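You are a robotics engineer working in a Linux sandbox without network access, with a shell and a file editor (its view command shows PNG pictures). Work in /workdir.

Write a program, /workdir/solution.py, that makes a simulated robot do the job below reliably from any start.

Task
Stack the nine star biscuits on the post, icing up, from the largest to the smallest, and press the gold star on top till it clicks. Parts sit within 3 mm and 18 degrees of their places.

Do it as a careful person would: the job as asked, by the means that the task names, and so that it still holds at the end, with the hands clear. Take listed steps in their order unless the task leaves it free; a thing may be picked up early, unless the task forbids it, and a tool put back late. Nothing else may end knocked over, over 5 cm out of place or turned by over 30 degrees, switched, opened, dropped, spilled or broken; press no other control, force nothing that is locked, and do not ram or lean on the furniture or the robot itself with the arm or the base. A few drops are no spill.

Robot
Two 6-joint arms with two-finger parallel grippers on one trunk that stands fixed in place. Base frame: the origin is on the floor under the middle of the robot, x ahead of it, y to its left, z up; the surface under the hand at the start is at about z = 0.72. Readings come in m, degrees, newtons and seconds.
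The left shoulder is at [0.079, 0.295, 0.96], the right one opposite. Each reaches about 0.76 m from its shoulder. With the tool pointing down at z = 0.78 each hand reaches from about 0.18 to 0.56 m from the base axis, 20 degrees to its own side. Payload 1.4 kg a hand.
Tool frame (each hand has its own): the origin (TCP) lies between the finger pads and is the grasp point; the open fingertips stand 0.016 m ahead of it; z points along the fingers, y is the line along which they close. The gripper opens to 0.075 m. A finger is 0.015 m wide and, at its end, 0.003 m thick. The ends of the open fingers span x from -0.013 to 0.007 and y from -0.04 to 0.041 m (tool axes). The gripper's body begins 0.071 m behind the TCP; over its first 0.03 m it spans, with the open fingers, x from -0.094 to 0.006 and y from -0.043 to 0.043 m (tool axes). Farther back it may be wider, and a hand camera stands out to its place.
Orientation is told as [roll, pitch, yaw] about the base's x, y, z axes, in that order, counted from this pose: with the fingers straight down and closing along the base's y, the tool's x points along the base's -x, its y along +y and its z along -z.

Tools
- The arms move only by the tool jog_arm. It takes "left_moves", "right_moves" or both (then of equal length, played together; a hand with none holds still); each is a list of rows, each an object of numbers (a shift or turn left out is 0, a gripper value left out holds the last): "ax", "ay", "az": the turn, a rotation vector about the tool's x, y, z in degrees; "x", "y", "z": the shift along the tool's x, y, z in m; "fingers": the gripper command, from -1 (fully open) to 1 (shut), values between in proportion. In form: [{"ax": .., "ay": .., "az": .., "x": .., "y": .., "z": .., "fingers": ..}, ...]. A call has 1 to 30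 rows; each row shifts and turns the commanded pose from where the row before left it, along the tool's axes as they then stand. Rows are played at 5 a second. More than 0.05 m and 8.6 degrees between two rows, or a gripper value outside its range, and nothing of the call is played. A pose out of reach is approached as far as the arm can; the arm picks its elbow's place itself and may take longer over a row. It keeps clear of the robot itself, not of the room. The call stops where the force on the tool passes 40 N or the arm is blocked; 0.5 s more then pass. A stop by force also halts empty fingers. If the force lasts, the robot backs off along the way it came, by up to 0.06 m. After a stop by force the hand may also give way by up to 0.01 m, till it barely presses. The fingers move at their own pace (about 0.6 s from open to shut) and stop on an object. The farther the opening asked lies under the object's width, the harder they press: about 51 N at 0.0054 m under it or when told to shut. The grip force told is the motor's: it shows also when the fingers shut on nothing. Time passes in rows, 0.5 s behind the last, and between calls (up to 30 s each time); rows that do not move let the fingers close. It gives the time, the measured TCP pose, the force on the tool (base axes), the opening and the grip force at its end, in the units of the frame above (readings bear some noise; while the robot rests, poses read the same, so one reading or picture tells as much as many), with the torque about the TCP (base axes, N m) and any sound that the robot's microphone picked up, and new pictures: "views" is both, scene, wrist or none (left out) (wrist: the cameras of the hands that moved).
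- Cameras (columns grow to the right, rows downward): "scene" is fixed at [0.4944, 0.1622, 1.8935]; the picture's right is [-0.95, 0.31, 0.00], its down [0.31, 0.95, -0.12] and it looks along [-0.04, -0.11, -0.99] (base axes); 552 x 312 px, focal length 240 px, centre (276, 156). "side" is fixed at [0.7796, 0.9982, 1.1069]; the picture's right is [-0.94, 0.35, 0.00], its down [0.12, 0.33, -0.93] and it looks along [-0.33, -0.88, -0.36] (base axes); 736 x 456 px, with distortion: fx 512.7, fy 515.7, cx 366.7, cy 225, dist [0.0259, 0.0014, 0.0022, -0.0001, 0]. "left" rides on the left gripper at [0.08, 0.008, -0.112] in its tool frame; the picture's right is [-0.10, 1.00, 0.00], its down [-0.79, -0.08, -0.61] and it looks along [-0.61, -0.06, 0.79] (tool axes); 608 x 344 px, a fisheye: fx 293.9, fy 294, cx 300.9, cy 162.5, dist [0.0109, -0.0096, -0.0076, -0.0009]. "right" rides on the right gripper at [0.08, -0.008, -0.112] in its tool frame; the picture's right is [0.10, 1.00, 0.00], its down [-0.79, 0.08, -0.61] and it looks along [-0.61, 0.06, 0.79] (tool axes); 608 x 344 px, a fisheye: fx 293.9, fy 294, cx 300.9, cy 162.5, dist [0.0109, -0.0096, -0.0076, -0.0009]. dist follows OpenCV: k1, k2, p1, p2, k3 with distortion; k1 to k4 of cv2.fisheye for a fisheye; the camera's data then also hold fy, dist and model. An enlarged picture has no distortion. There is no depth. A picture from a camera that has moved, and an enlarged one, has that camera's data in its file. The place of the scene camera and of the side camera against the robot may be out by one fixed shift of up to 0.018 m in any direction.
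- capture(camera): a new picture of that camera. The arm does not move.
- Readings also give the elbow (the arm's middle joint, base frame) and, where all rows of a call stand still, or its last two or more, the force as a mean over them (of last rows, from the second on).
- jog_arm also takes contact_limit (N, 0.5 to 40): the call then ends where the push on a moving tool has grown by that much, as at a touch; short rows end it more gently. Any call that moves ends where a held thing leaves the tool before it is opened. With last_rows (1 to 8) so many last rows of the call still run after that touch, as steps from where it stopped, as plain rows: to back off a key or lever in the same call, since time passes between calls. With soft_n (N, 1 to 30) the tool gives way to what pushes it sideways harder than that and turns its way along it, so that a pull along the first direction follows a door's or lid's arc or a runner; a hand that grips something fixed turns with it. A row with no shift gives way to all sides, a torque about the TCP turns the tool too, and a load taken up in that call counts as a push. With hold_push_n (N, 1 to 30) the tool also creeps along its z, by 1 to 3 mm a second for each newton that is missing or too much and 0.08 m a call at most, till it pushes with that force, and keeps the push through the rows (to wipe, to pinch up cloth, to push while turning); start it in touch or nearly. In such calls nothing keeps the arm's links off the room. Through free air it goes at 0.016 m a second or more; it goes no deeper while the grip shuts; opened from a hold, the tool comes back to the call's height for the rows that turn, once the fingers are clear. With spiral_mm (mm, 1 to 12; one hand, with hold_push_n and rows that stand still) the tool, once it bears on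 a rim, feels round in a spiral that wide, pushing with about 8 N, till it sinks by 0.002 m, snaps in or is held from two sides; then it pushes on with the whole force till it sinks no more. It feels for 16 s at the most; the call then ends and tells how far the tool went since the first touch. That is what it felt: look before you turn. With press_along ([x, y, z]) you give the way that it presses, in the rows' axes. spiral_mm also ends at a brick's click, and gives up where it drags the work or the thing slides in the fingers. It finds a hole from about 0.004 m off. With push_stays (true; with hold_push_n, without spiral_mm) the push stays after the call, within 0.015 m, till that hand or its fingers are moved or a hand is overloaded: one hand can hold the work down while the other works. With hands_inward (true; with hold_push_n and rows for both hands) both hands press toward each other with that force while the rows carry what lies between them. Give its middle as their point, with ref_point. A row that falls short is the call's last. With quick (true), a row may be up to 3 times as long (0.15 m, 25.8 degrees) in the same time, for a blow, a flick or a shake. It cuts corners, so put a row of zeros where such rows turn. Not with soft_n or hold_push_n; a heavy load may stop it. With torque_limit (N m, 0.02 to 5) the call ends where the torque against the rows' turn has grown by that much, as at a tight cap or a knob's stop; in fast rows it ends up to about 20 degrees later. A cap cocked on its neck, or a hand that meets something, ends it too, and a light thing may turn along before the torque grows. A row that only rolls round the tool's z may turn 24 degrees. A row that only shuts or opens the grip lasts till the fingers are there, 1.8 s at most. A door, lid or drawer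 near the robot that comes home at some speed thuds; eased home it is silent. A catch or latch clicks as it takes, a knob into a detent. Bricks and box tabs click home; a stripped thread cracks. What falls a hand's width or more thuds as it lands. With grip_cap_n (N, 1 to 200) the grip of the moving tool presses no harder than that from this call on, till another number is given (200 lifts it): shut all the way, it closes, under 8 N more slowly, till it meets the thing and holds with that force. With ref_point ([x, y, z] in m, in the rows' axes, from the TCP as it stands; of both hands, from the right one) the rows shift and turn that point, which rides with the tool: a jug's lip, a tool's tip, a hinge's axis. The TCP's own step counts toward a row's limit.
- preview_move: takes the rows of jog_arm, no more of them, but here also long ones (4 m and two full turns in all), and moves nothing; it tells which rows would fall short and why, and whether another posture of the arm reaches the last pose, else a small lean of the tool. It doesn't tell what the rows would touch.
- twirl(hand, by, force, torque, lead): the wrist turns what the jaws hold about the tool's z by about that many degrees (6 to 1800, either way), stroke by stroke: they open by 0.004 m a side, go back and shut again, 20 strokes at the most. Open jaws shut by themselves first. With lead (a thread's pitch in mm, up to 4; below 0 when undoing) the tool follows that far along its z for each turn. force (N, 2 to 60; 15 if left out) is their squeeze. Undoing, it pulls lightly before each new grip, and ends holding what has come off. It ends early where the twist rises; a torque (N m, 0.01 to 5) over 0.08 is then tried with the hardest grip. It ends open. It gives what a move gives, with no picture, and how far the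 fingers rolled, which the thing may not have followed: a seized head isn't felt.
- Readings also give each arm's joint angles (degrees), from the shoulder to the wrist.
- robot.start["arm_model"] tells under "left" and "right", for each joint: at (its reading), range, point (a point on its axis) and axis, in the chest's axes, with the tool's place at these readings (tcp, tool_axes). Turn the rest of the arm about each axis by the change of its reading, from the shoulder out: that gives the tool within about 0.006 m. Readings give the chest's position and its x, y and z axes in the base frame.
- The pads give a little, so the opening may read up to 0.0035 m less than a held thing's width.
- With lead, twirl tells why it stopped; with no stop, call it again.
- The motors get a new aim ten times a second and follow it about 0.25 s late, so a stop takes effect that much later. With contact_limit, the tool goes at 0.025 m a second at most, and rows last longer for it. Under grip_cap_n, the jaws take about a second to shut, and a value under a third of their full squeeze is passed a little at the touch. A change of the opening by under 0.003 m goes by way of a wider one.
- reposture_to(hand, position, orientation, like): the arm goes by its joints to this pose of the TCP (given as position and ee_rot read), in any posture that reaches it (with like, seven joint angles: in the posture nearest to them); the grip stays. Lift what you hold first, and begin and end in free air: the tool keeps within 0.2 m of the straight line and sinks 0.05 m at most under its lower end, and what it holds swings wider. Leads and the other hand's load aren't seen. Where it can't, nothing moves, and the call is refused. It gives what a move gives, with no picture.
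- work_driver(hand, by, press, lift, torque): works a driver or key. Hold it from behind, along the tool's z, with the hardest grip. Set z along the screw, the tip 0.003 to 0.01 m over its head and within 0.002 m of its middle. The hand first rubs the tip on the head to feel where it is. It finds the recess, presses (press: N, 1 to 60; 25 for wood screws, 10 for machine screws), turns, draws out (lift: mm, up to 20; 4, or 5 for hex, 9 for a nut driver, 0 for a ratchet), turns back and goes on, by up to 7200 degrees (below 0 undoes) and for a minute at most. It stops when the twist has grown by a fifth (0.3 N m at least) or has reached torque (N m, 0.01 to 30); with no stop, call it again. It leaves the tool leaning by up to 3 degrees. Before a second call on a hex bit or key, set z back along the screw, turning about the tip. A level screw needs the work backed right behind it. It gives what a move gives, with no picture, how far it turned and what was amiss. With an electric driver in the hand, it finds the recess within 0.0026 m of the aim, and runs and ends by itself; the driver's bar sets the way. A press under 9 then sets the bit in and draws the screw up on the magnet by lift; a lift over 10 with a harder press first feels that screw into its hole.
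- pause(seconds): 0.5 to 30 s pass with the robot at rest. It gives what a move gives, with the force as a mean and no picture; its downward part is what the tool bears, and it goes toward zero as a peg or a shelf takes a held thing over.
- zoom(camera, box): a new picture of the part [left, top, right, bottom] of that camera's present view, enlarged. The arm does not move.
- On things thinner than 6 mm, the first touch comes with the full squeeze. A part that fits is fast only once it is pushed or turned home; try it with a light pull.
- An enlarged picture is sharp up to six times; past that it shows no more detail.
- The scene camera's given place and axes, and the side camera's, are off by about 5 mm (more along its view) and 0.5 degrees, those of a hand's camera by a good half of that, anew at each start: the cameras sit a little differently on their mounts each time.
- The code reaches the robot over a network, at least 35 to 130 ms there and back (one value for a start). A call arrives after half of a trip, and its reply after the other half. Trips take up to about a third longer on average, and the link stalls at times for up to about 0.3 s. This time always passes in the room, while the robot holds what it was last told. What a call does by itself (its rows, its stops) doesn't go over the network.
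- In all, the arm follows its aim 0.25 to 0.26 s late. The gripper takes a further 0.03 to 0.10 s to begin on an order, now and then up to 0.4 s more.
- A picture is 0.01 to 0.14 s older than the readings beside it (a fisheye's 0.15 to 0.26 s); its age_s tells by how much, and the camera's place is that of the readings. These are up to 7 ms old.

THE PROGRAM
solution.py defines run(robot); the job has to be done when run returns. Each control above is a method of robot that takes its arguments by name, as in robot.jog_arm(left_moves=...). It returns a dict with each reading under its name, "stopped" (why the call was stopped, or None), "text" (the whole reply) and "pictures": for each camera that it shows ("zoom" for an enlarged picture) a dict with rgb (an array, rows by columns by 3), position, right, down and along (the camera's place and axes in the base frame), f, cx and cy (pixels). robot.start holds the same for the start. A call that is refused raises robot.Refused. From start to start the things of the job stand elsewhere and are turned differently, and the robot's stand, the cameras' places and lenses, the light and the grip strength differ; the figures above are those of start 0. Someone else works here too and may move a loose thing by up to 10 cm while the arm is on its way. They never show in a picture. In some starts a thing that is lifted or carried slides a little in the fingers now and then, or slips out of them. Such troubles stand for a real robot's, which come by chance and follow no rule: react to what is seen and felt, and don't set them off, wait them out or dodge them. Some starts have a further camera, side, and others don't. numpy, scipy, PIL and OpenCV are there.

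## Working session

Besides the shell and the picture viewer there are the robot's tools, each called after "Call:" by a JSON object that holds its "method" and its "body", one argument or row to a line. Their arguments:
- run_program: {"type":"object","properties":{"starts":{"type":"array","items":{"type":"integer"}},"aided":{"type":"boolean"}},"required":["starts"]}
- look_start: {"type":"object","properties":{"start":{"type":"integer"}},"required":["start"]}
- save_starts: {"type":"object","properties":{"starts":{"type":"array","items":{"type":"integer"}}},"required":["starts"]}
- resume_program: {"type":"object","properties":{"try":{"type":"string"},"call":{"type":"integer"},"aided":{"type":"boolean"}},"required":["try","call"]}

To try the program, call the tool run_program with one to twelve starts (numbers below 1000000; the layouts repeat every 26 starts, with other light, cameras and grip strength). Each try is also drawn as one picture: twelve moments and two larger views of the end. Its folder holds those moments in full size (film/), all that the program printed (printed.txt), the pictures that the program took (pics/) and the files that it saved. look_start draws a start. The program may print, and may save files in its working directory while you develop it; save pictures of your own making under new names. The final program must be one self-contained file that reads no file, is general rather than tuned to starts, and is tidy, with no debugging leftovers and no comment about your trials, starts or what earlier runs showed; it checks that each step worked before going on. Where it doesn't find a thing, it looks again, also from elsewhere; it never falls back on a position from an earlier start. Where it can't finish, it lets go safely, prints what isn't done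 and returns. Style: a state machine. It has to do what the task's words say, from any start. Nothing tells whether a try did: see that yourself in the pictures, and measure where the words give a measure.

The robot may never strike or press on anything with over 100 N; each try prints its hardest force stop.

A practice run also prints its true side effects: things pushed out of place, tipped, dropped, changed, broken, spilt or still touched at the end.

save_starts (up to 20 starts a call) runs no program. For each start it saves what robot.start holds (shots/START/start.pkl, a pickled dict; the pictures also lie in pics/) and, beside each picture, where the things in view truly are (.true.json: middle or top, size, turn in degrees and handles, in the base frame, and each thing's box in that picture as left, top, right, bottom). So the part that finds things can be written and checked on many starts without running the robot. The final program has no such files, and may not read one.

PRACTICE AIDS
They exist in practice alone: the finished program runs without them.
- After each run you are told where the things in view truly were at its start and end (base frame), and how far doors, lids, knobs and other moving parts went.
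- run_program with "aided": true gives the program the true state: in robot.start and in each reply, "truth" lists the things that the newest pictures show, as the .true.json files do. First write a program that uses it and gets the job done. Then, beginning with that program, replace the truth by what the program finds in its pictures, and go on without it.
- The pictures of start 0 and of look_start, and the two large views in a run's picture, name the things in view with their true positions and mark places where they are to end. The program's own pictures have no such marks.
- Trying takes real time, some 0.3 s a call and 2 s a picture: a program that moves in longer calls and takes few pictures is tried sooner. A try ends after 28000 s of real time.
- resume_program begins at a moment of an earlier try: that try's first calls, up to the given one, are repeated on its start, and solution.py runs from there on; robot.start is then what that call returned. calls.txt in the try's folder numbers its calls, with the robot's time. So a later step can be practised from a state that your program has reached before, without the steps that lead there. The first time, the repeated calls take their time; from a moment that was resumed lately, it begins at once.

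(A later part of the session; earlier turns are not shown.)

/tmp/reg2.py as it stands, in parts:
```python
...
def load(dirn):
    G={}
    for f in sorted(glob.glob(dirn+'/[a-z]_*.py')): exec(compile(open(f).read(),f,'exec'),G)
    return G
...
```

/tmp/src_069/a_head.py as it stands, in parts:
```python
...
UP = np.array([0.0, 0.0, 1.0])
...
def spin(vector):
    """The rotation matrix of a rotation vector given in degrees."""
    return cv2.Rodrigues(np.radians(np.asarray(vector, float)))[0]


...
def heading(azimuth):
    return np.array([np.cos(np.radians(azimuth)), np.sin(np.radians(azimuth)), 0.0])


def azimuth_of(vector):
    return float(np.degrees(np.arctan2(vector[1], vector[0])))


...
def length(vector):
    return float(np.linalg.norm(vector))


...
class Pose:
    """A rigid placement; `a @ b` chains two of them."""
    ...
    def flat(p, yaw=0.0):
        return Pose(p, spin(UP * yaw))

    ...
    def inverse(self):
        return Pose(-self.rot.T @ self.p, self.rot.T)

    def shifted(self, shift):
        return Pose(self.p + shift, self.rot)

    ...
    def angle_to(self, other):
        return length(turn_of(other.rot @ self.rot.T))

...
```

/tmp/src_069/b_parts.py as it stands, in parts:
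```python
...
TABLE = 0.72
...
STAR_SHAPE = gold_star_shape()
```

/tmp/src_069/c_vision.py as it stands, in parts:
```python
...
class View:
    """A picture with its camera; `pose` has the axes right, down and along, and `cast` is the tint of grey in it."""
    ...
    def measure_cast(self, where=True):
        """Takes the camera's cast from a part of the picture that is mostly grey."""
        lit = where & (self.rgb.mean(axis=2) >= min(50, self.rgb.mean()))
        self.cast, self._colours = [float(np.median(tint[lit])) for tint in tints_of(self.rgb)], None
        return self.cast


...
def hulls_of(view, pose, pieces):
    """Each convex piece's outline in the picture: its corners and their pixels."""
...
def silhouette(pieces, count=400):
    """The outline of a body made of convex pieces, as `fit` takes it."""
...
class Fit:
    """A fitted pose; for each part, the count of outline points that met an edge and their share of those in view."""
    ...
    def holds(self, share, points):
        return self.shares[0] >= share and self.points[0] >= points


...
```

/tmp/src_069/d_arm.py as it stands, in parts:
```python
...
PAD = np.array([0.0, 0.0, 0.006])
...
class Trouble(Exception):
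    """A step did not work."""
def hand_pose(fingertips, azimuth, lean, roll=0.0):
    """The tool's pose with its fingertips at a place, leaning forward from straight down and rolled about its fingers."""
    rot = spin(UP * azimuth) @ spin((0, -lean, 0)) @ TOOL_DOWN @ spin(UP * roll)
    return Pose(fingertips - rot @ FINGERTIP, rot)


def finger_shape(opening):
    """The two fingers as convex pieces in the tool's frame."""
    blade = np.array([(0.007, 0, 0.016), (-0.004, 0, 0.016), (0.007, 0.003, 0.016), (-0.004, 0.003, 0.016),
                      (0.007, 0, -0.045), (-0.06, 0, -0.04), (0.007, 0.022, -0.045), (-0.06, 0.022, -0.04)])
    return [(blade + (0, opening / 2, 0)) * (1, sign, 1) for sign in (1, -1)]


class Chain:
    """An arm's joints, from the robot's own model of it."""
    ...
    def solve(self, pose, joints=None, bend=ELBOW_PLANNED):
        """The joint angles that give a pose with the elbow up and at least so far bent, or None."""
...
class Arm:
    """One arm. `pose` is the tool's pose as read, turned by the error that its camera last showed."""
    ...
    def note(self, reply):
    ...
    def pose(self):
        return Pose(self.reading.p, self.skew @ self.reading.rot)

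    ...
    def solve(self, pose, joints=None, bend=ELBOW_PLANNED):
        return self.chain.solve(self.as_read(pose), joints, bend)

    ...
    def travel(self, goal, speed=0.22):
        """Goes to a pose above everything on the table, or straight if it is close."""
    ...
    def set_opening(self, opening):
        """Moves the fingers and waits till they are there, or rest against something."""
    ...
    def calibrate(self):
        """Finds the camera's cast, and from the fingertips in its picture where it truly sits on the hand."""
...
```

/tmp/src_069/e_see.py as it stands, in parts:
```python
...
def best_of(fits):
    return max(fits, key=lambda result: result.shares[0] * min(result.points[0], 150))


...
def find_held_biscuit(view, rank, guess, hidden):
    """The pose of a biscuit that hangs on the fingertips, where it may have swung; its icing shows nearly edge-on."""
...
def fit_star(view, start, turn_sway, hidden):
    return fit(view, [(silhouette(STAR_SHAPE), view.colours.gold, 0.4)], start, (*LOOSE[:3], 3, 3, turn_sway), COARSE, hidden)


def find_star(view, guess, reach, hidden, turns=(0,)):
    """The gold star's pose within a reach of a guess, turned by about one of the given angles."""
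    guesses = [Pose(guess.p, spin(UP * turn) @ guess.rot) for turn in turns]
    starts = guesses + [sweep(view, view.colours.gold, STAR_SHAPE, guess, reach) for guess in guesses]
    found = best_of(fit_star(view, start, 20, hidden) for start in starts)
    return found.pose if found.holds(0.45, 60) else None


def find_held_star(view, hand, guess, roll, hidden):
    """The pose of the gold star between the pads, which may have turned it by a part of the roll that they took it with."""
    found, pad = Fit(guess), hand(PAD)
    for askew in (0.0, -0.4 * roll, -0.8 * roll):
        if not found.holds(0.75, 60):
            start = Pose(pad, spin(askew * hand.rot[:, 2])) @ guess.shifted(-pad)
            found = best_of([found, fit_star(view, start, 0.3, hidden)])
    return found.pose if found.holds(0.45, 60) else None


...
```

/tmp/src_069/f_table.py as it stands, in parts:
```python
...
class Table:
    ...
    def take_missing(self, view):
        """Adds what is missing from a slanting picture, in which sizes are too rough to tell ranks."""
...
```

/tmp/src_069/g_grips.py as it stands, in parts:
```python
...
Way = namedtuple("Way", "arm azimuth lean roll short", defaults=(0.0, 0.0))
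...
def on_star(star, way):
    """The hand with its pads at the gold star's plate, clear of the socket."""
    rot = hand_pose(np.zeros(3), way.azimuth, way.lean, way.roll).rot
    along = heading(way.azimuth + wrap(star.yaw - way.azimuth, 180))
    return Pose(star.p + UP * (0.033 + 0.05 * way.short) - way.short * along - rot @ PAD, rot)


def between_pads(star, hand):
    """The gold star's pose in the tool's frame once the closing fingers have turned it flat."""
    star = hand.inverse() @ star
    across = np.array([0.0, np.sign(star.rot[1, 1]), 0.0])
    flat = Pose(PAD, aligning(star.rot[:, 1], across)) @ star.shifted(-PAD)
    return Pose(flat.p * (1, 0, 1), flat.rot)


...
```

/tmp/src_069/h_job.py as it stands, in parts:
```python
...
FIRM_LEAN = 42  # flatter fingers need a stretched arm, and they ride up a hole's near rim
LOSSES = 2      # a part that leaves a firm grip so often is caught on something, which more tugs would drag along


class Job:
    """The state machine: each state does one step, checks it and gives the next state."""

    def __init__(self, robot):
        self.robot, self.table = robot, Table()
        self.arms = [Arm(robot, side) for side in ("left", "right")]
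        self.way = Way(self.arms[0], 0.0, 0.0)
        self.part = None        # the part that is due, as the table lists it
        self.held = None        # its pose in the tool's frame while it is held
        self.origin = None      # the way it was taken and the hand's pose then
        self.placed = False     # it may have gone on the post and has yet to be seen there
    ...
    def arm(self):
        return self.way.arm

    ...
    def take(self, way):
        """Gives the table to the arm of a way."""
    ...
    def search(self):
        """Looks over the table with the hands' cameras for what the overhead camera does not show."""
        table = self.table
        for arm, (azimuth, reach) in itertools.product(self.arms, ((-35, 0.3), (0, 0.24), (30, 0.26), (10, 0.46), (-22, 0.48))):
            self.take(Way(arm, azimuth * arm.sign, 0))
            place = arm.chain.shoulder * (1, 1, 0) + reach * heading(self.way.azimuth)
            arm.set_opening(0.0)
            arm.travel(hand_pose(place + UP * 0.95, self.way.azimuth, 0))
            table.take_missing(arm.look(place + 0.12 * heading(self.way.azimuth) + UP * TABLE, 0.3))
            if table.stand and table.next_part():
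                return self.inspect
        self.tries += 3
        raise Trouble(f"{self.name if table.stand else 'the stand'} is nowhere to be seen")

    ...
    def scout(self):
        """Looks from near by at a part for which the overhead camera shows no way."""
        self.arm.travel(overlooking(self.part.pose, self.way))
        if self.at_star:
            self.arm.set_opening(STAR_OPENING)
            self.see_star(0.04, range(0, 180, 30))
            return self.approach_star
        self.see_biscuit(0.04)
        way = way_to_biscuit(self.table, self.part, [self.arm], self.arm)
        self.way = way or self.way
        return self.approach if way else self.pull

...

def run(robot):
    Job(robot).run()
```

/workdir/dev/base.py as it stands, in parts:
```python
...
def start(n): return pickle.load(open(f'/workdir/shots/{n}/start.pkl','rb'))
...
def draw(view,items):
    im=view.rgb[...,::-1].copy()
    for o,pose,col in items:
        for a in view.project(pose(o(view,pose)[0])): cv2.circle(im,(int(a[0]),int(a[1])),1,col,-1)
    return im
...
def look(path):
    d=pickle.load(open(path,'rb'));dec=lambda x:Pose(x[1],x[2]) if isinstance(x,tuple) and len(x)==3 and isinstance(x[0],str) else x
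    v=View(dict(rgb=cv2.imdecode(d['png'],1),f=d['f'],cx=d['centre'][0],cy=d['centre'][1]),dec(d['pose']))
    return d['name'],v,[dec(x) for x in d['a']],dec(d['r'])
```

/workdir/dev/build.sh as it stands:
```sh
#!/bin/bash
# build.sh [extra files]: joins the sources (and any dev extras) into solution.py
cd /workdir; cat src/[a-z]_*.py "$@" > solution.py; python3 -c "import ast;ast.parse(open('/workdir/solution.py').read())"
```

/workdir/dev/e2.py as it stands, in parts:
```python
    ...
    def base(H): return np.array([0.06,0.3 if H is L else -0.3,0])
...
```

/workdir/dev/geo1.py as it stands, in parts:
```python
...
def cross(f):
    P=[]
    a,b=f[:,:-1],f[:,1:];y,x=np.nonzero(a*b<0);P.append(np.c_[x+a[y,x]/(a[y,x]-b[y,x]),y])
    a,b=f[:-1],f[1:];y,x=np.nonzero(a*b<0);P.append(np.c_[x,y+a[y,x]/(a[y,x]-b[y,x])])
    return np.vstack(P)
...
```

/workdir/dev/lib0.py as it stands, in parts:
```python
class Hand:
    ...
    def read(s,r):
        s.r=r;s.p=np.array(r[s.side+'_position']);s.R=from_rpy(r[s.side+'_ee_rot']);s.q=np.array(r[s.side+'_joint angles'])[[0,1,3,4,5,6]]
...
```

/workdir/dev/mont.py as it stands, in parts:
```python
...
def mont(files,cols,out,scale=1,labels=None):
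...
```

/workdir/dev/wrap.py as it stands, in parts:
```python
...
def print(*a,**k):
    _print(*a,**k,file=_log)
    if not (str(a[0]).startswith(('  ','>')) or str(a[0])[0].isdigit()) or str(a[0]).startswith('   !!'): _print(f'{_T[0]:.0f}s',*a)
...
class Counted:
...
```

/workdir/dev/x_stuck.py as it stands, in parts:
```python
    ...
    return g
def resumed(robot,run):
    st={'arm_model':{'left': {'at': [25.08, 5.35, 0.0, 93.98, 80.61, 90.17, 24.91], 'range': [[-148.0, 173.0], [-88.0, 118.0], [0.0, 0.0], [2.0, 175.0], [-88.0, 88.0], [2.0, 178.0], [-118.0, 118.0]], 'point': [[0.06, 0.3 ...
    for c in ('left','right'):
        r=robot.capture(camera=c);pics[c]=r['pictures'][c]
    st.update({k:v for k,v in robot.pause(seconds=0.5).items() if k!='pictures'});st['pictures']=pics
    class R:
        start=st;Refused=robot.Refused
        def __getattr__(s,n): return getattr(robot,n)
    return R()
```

View /tmp/m.png

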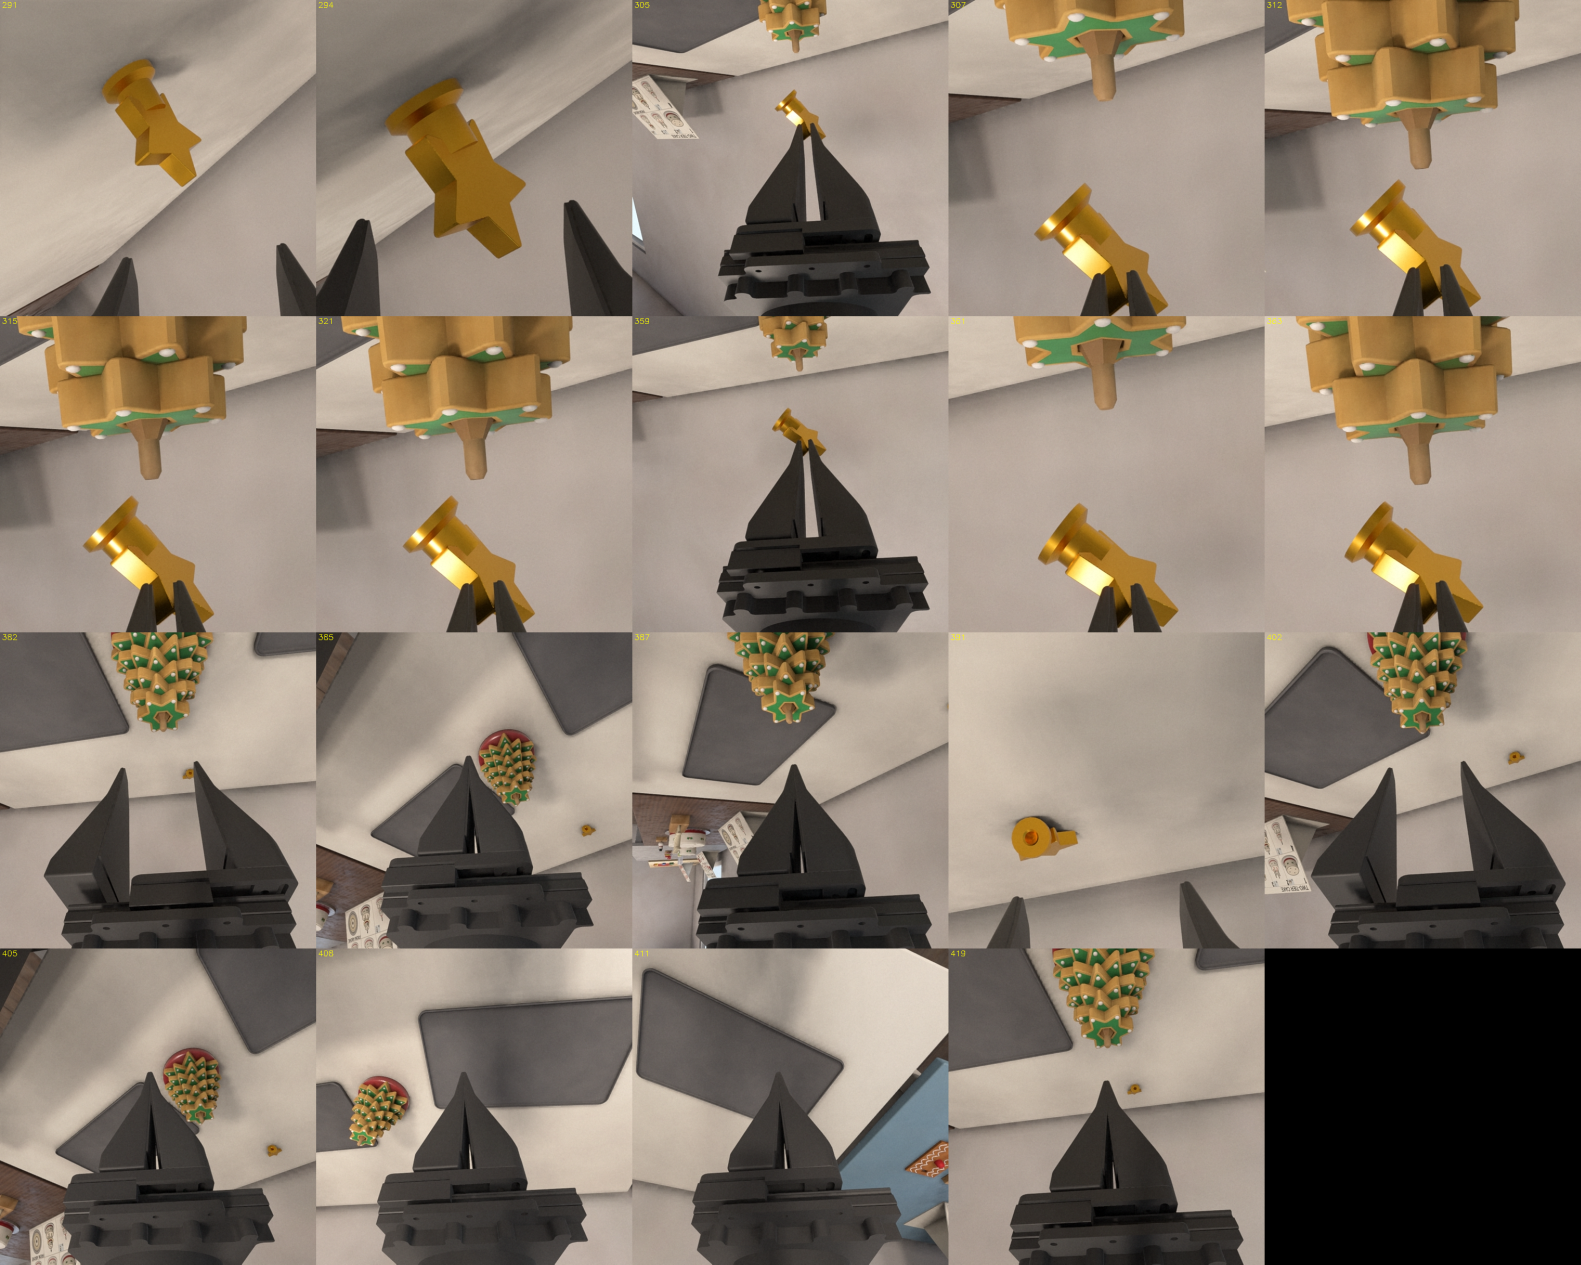

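```bash
cd /workdir && cat > /tmp/t161.py <<'E'
exec(open('/workdir/dev/base.py').read())
def pic(n,name='zoom'):
    f=f'/workdir/runs/069_start161/pics/{n:03d}_{name}.json';d=json.load(open(f));d['rgb']=np.array(Image.open(f[:-4]+'png').convert('RGB'));return d
cast=View(pic(3)).measure_cast()
right=np.array([-0.10,1.0,0]);along=np.array([-0.61,-0.06,0.79]);R=Rotation.from_matrix(np.column_stack([right/length(right),np.cross(along,right)/length(np.cross(along,right)),along/length(along)])).as_matrix()
def views(n):
    d=pic(n);v=View(d,None,cast);return v
st=start(5)
lm=Arm.__new__(Arm);lm.side='left';lm.chain=Chain(st,'left');lm.heard='';lm.note(st);mount=lm.reading.inverse()@View(st['pictures']['left']).pose
def hand_of(v): return v.pose@mount.inverse()
if __name__=='__main__':
    v=views(294);h=hand_of(v);print('hand',h.p,'az',azimuth_of(h.rot[:,2]),'lean',np.degrees(np.arccos(-h.rot[2,2])),'y z',np.degrees(np.arcsin(h.rot[2,1])))
    star=find_star(v,Pose.flat((0.737,-0.005,0.728),-18),0.03,[],(0,));print(star.p*1000,star.yaw,star.tilt)
    az=azimuth_of(h.rot[:,2]);lean=np.degrees(np.arccos(-h.rot[2,2]))
    roll=min(range(-60,61),key=lambda r:hand_pose(h.p,az,lean,r).angle_to(h));print('roll',roll)
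    star=Pose.flat(star.p,star.yaw);ims=[]
    for short in (0.014,0.018,0.022):
        held=between_pads(star,on_star(star,Way(None,az,lean,roll,short)))
        for n in (305,307,321,361):
            w=views(n);hd=hand_of(w);guess=hd@held;fingers=hulls_of(w,hd,finger_shape(0.007));pad=hd(PAD)
            r=find_held_star(w,hd,guess,roll,fingers);out=[]
            best=None
            for askew in range(-80,81,20):
                f=fit_star(w,Pose(pad,spin(askew*hd.rot[:,2]))@guess.shifted(-pad),0.3,fingers);out.append(round(float(f.shares[0]),2))
                best=f if best is None else best_of([best,f])
            print(short,n,'found' if r else None,out,(hd@held).angle_to(best.pose))
            if short==0.018: ims.append(draw(w,[(silhouette(STAR_SHAPE),guess,(255,0,0)),(silhouette(STAR_SHAPE),best.pose,(255,0,255))]))
    mont(ims,4,'/tmp/m.png',0.65)
E
python /tmp/t161.py; python - <<'E'
import glob,re,collections
c=collections.Counter()
for f in glob.glob('/workdir/runs/05[2-7]_*/log.txt')+glob.glob('/workdir/runs/067_*/log.txt'):
    t=open(f,errors='ignore').read()
    i=t.rfind(' pick_star ')
    if i<0: continue
    head=t[i:].split('\n')[0];L=[l for l in t[i:].split(' press ')[0].split('\n') if '] star' in l][1:]
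    sh=[float(re.search(r'star \[([\d.]+)',l).group(1)) for l in L]
    if ' r0 ' not in head or any('None' in l for l in L) or min(sh)<0.65: print(f.split('/')[3],re.search(r'lean.*?s\d+',head).group(0),re.search(r'open=[\d.]+',t[t.find(' carry ',i):]).group(0),sh,L[0].split(']')[-2] if 'None' not in L[0] else None)
    c[any('None' in l for l in L)]+=1
print(c)
E
```

```text
hand [0.7 0.  0.8] az -36.45596085203847 lean 62.32859556255376 y z 21.83488681665015
[737.3  -8.1 725.9] -15.940414124189271 4.668508485842141
roll 25
0.014 305 None [0.15, 0.25, 0.79, 0.2, 0.06, 0.1, 0.13, 0.0, 0.0] 43.03689377860807
0.014 307 None [0.06, 0.09, 0.14, 0.07, 0.04, 0.07, 0.0, 0.0, 0.0] 42.0590093850109
0.014 321 None [0.05, 0.1, 0.37, 0.07, 0.04, 0.05, 0.1, 0.0, 0.0] 43.355709857008655
0.014 361 None [0.04, 0.38, 0.1, 0.08, 0.04, 0.0, 0.0, 0.0, 0.0] 54.80744747518758
0.018 305 None [0.14, 0.55, 0.78, 0.16, 0.07, 0.1, 0.11, 0.0, 0.05] 43.04163451612735
0.018 307 None [0.05, 0.08, 0.44, 0.07, 0.0, 0.05, 0.1, 0.0, 0.0] 43.09177505254989
0.018 321 None [0.04, 0.28, 0.45, 0.08, 0.04, 0.06, 0.09, 0.0, 0.0] 44.015276172594334
0.018 361 None [0.04, 0.35, 0.16, 0.05, 0.05, 0.0, 0.0, 0.0, 0.0] 54.67700145155604
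0.022 305 None [0.15, 0.55, 0.77, 0.18, 0.07, 0.1, 0.0, 0.0, 0.0] 42.97382349138688
0.022 307 None [0.0, 0.37, 0.6, 0.06, 0.0, 0.05, 0.0, 0.0, 0.0] 43.92706123973784
0.022 321 None [0.05, 0.38, 0.61, 0.06, 0.03, 0.05, 0.0, 0.0, 0.0] 44.75543738649829
0.022 361 None [0.07, 0.43, 0.65, 0.05, 0.0, 0.0, 0.0, 0.0, 0.04] 51.024464449781384
052_start94 lean=54 r-30 s0 open=7.5 [0.8, 0.78, 0.79]  [-4.2  6.1 -0. 
055_start109 lean=62 r-30 s22 open=7.8 [0.8, 0.76, 0.75]  [ 22.4  -8.8 -11.8
057_start120 lean=54 r-30 s0 open=7.3 [0.73, 0.88, 0.88]  [-2.7  3.8  0. 
055_start110 lean=54 r-30 s0 open=7.4 [0.97, 0.8, 0.82]  [-4.2  4.   0. 
Counter({False: 52})
```

View /tmp/m.png

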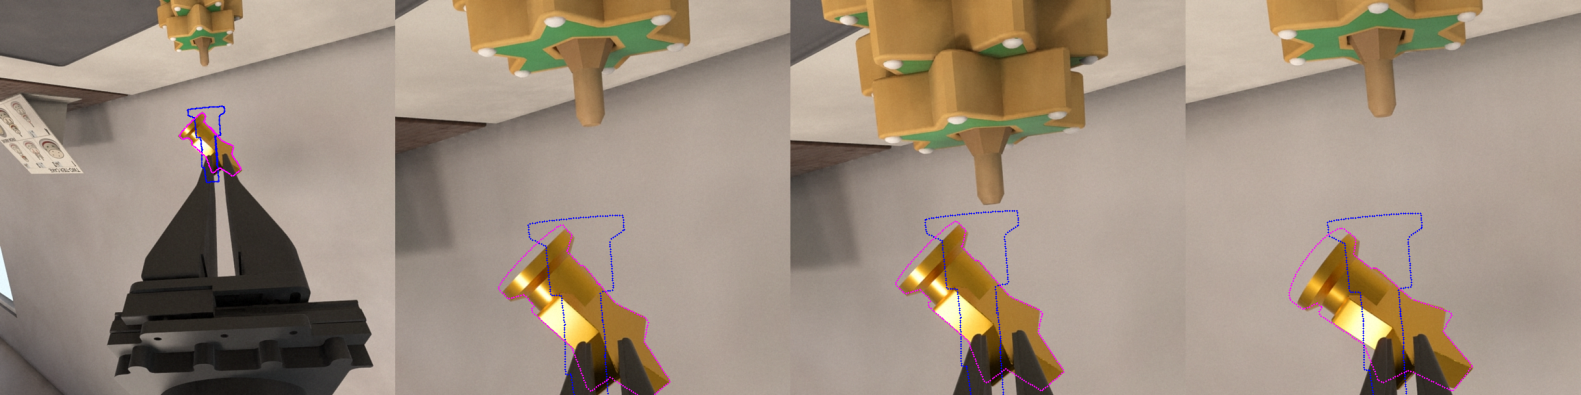

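```bash
cd /workdir && python - <<'E'
p='src/e_see.py';s=open(p).read()
old=s[s.index('def find_held_star'):s.index('        if not found.holds(0.75, 60):')]
s=s.replace(old,'''def find_held_star(view, hand, guess, hidden):
    """The pose of the gold star between the pads; taken by one point, it may sit far askew."""
    found, pad = Fit(guess), hand(PAD)
    for askew in sorted(range(-72, 73, 12), key=abs):
''')
open(p,'w').write(s)
p='src/h_job.py';s=open(p).read()
s=s.replace('''        if self.at_star:
            seen = find_held_star(view, arm.pose, guess, self.way.roll, fingers)
        else:
            seen = find_held_biscuit(view, rank, guess, fingers)
        if seen is not None:
            self.held = arm.pose.inverse() @ seen
''','''        seen = find_held_star(view, arm.pose, guess, fingers) if self.at_star else find_held_biscuit(view, rank, guess, fingers)
        if seen is not None:
            self.held = arm.pose.inverse() @ seen
        elif self.at_star:
            raise Trouble("the gold star does not show between the fingers")
''')
s=s.replace('''        for arm, (azimuth, reach) in itertools.product(self.arms, ((-35, 0.3), (0, 0.24), (30, 0.26), (10, 0.46), (-22, 0.48))):
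            self.take(Way(arm, azimuth * arm.sign, 0))
            place = arm.chain.shoulder * (1, 1, 0) + reach * heading(self.way.azimuth)
            arm.set_opening(0.0)
            arm.travel(hand_pose(place + UP * 0.95, self.way.azimuth, 0))
            table.take_missing(arm.look(place + 0.12 * heading(self.way.azimuth) + UP * TABLE, 0.3))
''','''        for arm, (azimuth, reach, lean) in itertools.product(self.arms, SEARCH):
            self.take(Way(arm, azimuth * arm.sign, lean))
            place = arm.chain.shoulder * (1, 1, 0) + reach * heading(self.way.azimuth)
            if arm.solve(above := hand_pose(place + UP * 0.95, self.way.azimuth, lean)) is None:
                continue
            arm.set_opening(0.0)
            arm.travel(above)
            table.take_missing(arm.look(place + 0.12 * heading(self.way.azimuth) + UP * TABLE, 0.3))
''')
s=s.replace('''

class Job:''','''SEARCH = ((-35, 0.3, 0), (0, 0.24, 0), (30, 0.26, 0), (10, 0.46, 12), (-22, 0.48, 12))     # azimuth, reach and lean


class Job:''').replace('drag along\nSEARCH','drag along\nSEARCH')
open(p,'w').write(s)
E
sed -n 1,12p src/h_job.py; cat /tmp/sp_head.py | cut -c1-260 | head -40; awk '$1>=252 && $1<=274' runs/069_start161/calls.txt | tr '\n' ';'; python - <<'E'
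exec(open('/workdir/dev/base.py').read())
st=start(5)
for side in('left','right'):
    c=Chain(st,side);sg=1 if side=='left' else -1
    for az,r,l in SEARCH:
        print(side,az,r,[[c.solve(hand_pose(c.shoulder*(1,1,0)+r*heading(az*sg)+UP*0.95,az*sg,ll+d)) is not None for d in(-6,0,6)] for ll in (0,l)])
E
```

```text
# ---------------------------------------------------------------- the job

TRIES = 22      # at each part
FIRM_LEAN = 42  # flatter fingers need a stretched arm, and they ride up a hole's near rim
LOSSES = 2      # a part that leaves a firm grip so often is caught on something, which more tugs would drag along
SEARCH = ((-35, 0.3, 0), (0, 0.24, 0), (30, 0.26, 0), (10, 0.46, 12), (-22, 0.48, 12))     # azimuth, reach and lean


class Job:
    """The state machine: each state does one step, checks it and gives the next state."""
import numpy as np
def fing(o): return {'fingers':float(np.clip(1-2*o/0.075,-1,1))}
def show(l,r):
    print(l,r['t'],'open',r['left_opening'],'grip',r['left_finger_force'],'F',r['left_wrist_force'],np.round(np.array(r['left_position'])*1000,1),r.get('heard'))
def go(robot,l,*os,**k):
    r=robot.jog_arm(left_moves=[{} if o is None else fing(o/1000) for o in os],**k);show(l,r);return r
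252 370.5 s jog_arm;253 371.7 s jog_arm;254 371.8 s zoom;255 373.9 s jog_arm;256 374.6 s jog_arm;257 374.7 s zoom;258 376.6 s jog_arm;259 377.4 s jog_arm;260 378.3 s jog_arm;261 379.1 s jog_arm;262 380.3 s jog_arm;263 381.4 s jog_arm;264 382.2 s jog_arm;265 383.8 s jog_arm;266 388.6 s jog_arm;267 388.7 s zoom;268 390.2 s jog_arm;269 390.3 s zoom;270 391.9 s jog_arm;271 392.8 s jog_arm;272 393.8 s jog_arm;273 394.8 s jog_arm;274 394.8 s zoom;left -35 0.3 [[True, True, True], [True, True, True]]
left 0 0.24 [[True, True, True], [True, True, True]]
left 30 0.26 [[True, True, True], [True, True, True]]
left 10 0.46 [[False, False, False], [False, True, True]]
left -22 0.48 [[False, False, False], [False, False, True]]
right -35 0.3 [[True, True, True], [True, True, True]]
right 0 0.24 [[True, True, True], [True, True, True]]
right 30 0.26 [[True, True, True], [True, True, True]]
right 10 0.46 [[False, False, False], [False, True, True]]
right -22 0.48 [[False, False, False], [False, False, True]]
```

```bash
cd /workdir && sed -i 's/(10, 0.46, 12), (-22, 0.48, 12))/(10, 0.38, 20), (-22, 0.4, 20))/' src/h_job.py && cat > /tmp/prep.py <<'E'
__name__='x'
exec(open('/tmp/t161.py').read())
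for side in('left','right'):
    c=Chain(st,side);sg=1 if side=='left' else -1
    print(side,[all(c.solve(hand_pose(c.shoulder*(1,1,0)+r*heading(az*sg)+UP*0.95,az*sg,l+d)) is not None for d in(-6,0,6)) for az,r,l in SEARCH])
m0=View(pic(0,'left')).pose
v=views(3);lm.reading=v.pose@mount.inverse();lm.skew=np.eye(3);lm.mount=mount;lm.opening=0.075;lm.look=lambda *a:v
print(lm.calibrate(),lm.mount.p.tolist(),lm.cast)
src=open('/workdir/dev/x_stuck.py').read();res=src[src.index('def resumed'):]
open('/workdir/dev/x11.py','w').write('\n\n'+res+f'''
def run(robot):
    robot=resumed(robot,'')
    J=Job(Counted(robot));a=J.arms[0];J.arms[1].parked=True
    a.cast={lm.cast};a.mount=Pose({lm.mount.p.tolist()},a.mount.rot)
    J.table.count=9;J.table.stand=Pose.flat((0.47,0.08,0.728),-90)
    J.way=Way(a,-36,62,30,0.022)
    star=Pose.flat((0.737,-0.008,0.726),-16)
    J.held=between_pads(star,on_star(star,J.way));J.origin=(J.way,on_star(star,J.way))
    J.prepare=lambda:J.carry
    J.run()
''')
star=Pose.flat((0.737,-0.008,0.726),-16);held=between_pads(star,on_star(star,Way(None,-36,62,30,0.022)))
for n in (305,307,312,321,359,361,363):
    w=views(n);hd=w.pose@lm.mount.inverse();t=time.time();r=find_held_star(w,hd,hd@held,hulls_of(w,hd,finger_shape(0.007)))
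    print(n,r and ((hd.inverse()@r).p*1000,round(held.angle_to(hd.inverse()@r),1)),round(time.time()-t,2))
    if r: held=hd.inverse()@r
E
python /tmp/prep.py && dev/build.sh dev/wrap.py dev/x11.py
```

```text
left [True, True, True, True, True]
right [True, True, True, True, True]
True [0.08327035616870716, 0.004237151516765916, -0.11038675221997234] [0.07550755250814589, -0.06986967996048588]
305 (array([ 15.9, -16.3,  40.9]), 42.1) 0.28
307 (array([ 16.2, -16.4,  40.4]), 0.5) 0.07
312 (array([ 16.2, -16.5,  40.3]), 0.4) 0.07
321 (array([ 16. , -16.8,  40.5]), 0.6) 0.07
359 (array([ 15.9, -18.7,  36.3]), 6.4) 0.06
361 (array([ 12.9, -19.3,  41.8]), 4.7) 0.11
363 (array([ 12.9, -19.4,  41.6]), 0.4) 0.08
```

Call:
{"method": "resume_program", "body": {
  "try": "069_start161",
  "call": 265,
  "aided": false
}}

```text
start 161: the program ran to its end; ended at 419 s after 28 calls; force stops 0; side effects: none; picture: runs/070_start161/film.png
truly, at the start (base frame, m): iced star biscuit middle [0.529, -0.08, 0.73], turned 139.0 degrees; iced star biscuit middle [0.405, 0.512, 0.73], turned -37.0 degrees; iced star biscuit middle [0.581, 0.309, 0.726], turned 84.0 degrees; iced star biscuit middle [0.283, -0.12, 0.726], turned -43.0 degrees; iced star biscuit middle [0.547, -0.476, 0.726], turned -104.0 degrees; iced star biscuit middle [0.375, 0.383, 0.73], turned -73.0 degrees; iced star biscuit middle [0.489, 0.411, 0.73], turned -70.0 degrees; iced star biscuit middle [0.633, 0.111, 0.726], turned 71.0 degrees; iced star biscuit middle [0.385, 0.292, 0.73], turned 149.0 degrees; gold star finial middle [0.737, -0.005, 0.743], turned -18.0 degrees; biscuit tree stand middle [0.47, 0.08, 0.79], turned -90.0 degrees; baking sheet middle [0.431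, 0.389, 0.724], turned -96.0 degrees; baking sheet middle [0.52, -0.195, 0.724], turned -90.0 degrees
truly, at the end (base frame, m): iced star biscuit middle [0.47, 0.079, 0.742], turned 148.0 degrees; iced star biscuit middle [0.47, 0.079, 0.754], turned -89.0 degrees; iced star biscuit middle [0.47, 0.079, 0.766], turned 27.0 degrees; iced star biscuit middle [0.47, 0.079, 0.778], turned 31.0 degrees; iced star biscuit middle [0.47, 0.079, 0.79], turned -28.0 degrees; iced star biscuit middle [0.47, 0.079, 0.802], turned -150.0 degrees; iced star biscuit middle [0.47, 0.079, 0.814], turned -90.0 degrees; iced star biscuit middle [0.47, 0.079, 0.826], turned 91.0 degrees; iced star biscuit middle [0.47, 0.079, 0.838], turned 91.0 degrees; gold star finial middle [0.47, 0.079, 0.871], turned -21.0 degrees
406s    !! snap None
414s The nine biscuits are stacked and the gold star has clicked.
```

```bash
cd /workdir && dev/build.sh; d=$(ls -d runs/07*161* | tail -1); cat $d/log.txt | cut -c1-170
```

```text
385s carry k=9 left az=-36 lean=62 r30 s22 open=6.0 calls=0
   [0] star [0.88] 103 [ -3.9 -16.2   5.8] [-28.5  24.7  18.6]
   [1] stand [0.89] 321 [-1.7 -6.5 -9.7] [-4.5  1.9  2.5]
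390s crown k=9 left az=-28 lean=62 r30 s22 open=6.0 calls=2
   [2] star [0.99] 155 [-0.6  0.5 -0.1] [0.2 0.4 0.2]
   [3] stand [0.85] 306 [-0.2 -0.1 -0.8] [-0.1  0.4 -1. ]
   settle 2 0.7 [-0.2  0.7  0.2] 0.3
   [4] star [0.99] 175 [ 0.  -0.2 -0. ] [-0.3  0.2  0.1]
   [5] stand [0.5] 179 None
   [6] pin [0.75] 132 [ 0.8 -0.8  1.1] [ 0.1  0.3 -6.1]
396s press k=9 left az=-28 lean=62 r30 s22 open=6.0 calls=8
   !! snap None
411s verify k=9 left az=-28 lean=62 r30 s22 open=44.8 calls=22
   [7] star [0.54] 118 [-6.2  8.   2.6] [3.4 2.9 9.2]
The nine biscuits are stacked and the gold star has clicked.
414s leave k=9 left az=-28 lean=45 r30 s22 open=44.8 calls=24
```

```bash
cd /workdir && diff /tmp/final_069.py solution.py; awk 'length>130' solution.py | wc -l; grep -nE "open\(|pickle|development|truth|imwrite" solution.py; cp solution.py /tmp/final_071.py; cp -r src /tmp/src_071; md5sum solution.py
```

```text
881,882c881,882
< def find_held_star(view, hand, guess, roll, hidden):
<     """The pose of the gold star between the pads, which may have turned it by a part of the roll that they took it with."""
---
> def find_held_star(view, hand, guess, hidden):
>     """The pose of the gold star between the pads; taken by one point, it may sit far askew."""
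884c884
<     for askew in (0.0, -0.4 * roll, -0.8 * roll):
---
>     for askew in sorted(range(-72, 73, 12), key=abs):
1199a1200
> SEARCH = ((-35, 0.3, 0), (0, 0.24, 0), (30, 0.26, 0), (10, 0.38, 20), (-22, 0.4, 20))     # azimuth, reach and lean
1272,1273c1273,1274
<         for arm, (azimuth, reach) in itertools.product(self.arms, ((-35, 0.3), (0, 0.24), (30, 0.26), (10, 0.46), (-22, 0.48))):
<             self.take(Way(arm, azimuth * arm.sign, 0))
---
>         for arm, (azimuth, reach, lean) in itertools.product(self.arms, SEARCH):
>             self.take(Way(arm, azimuth * arm.sign, lean))
1274a1276,1277
>             if arm.solve(above := hand_pose(place + UP * 0.95, self.way.azimuth, lean)) is None:
>                 continue
1276c1279
<             arm.travel(hand_pose(place + UP * 0.95, self.way.azimuth, 0))
---
>             arm.travel(above)
1437,1440c1440
<         if self.at_star:
<             seen = find_held_star(view, arm.pose, guess, self.way.roll, fingers)
<         else:
<             seen = find_held_biscuit(view, rank, guess, fingers)
---
>         seen = find_held_star(view, arm.pose, guess, fingers) if self.at_star else find_held_biscuit(view, rank, guess, fingers)
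1442a1443,1444
>         elif self.at_star:
>             raise Trouble("the gold star does not show between the fingers")
0
de9c15d15b34e553b2431685d869b04d  solution.py
```

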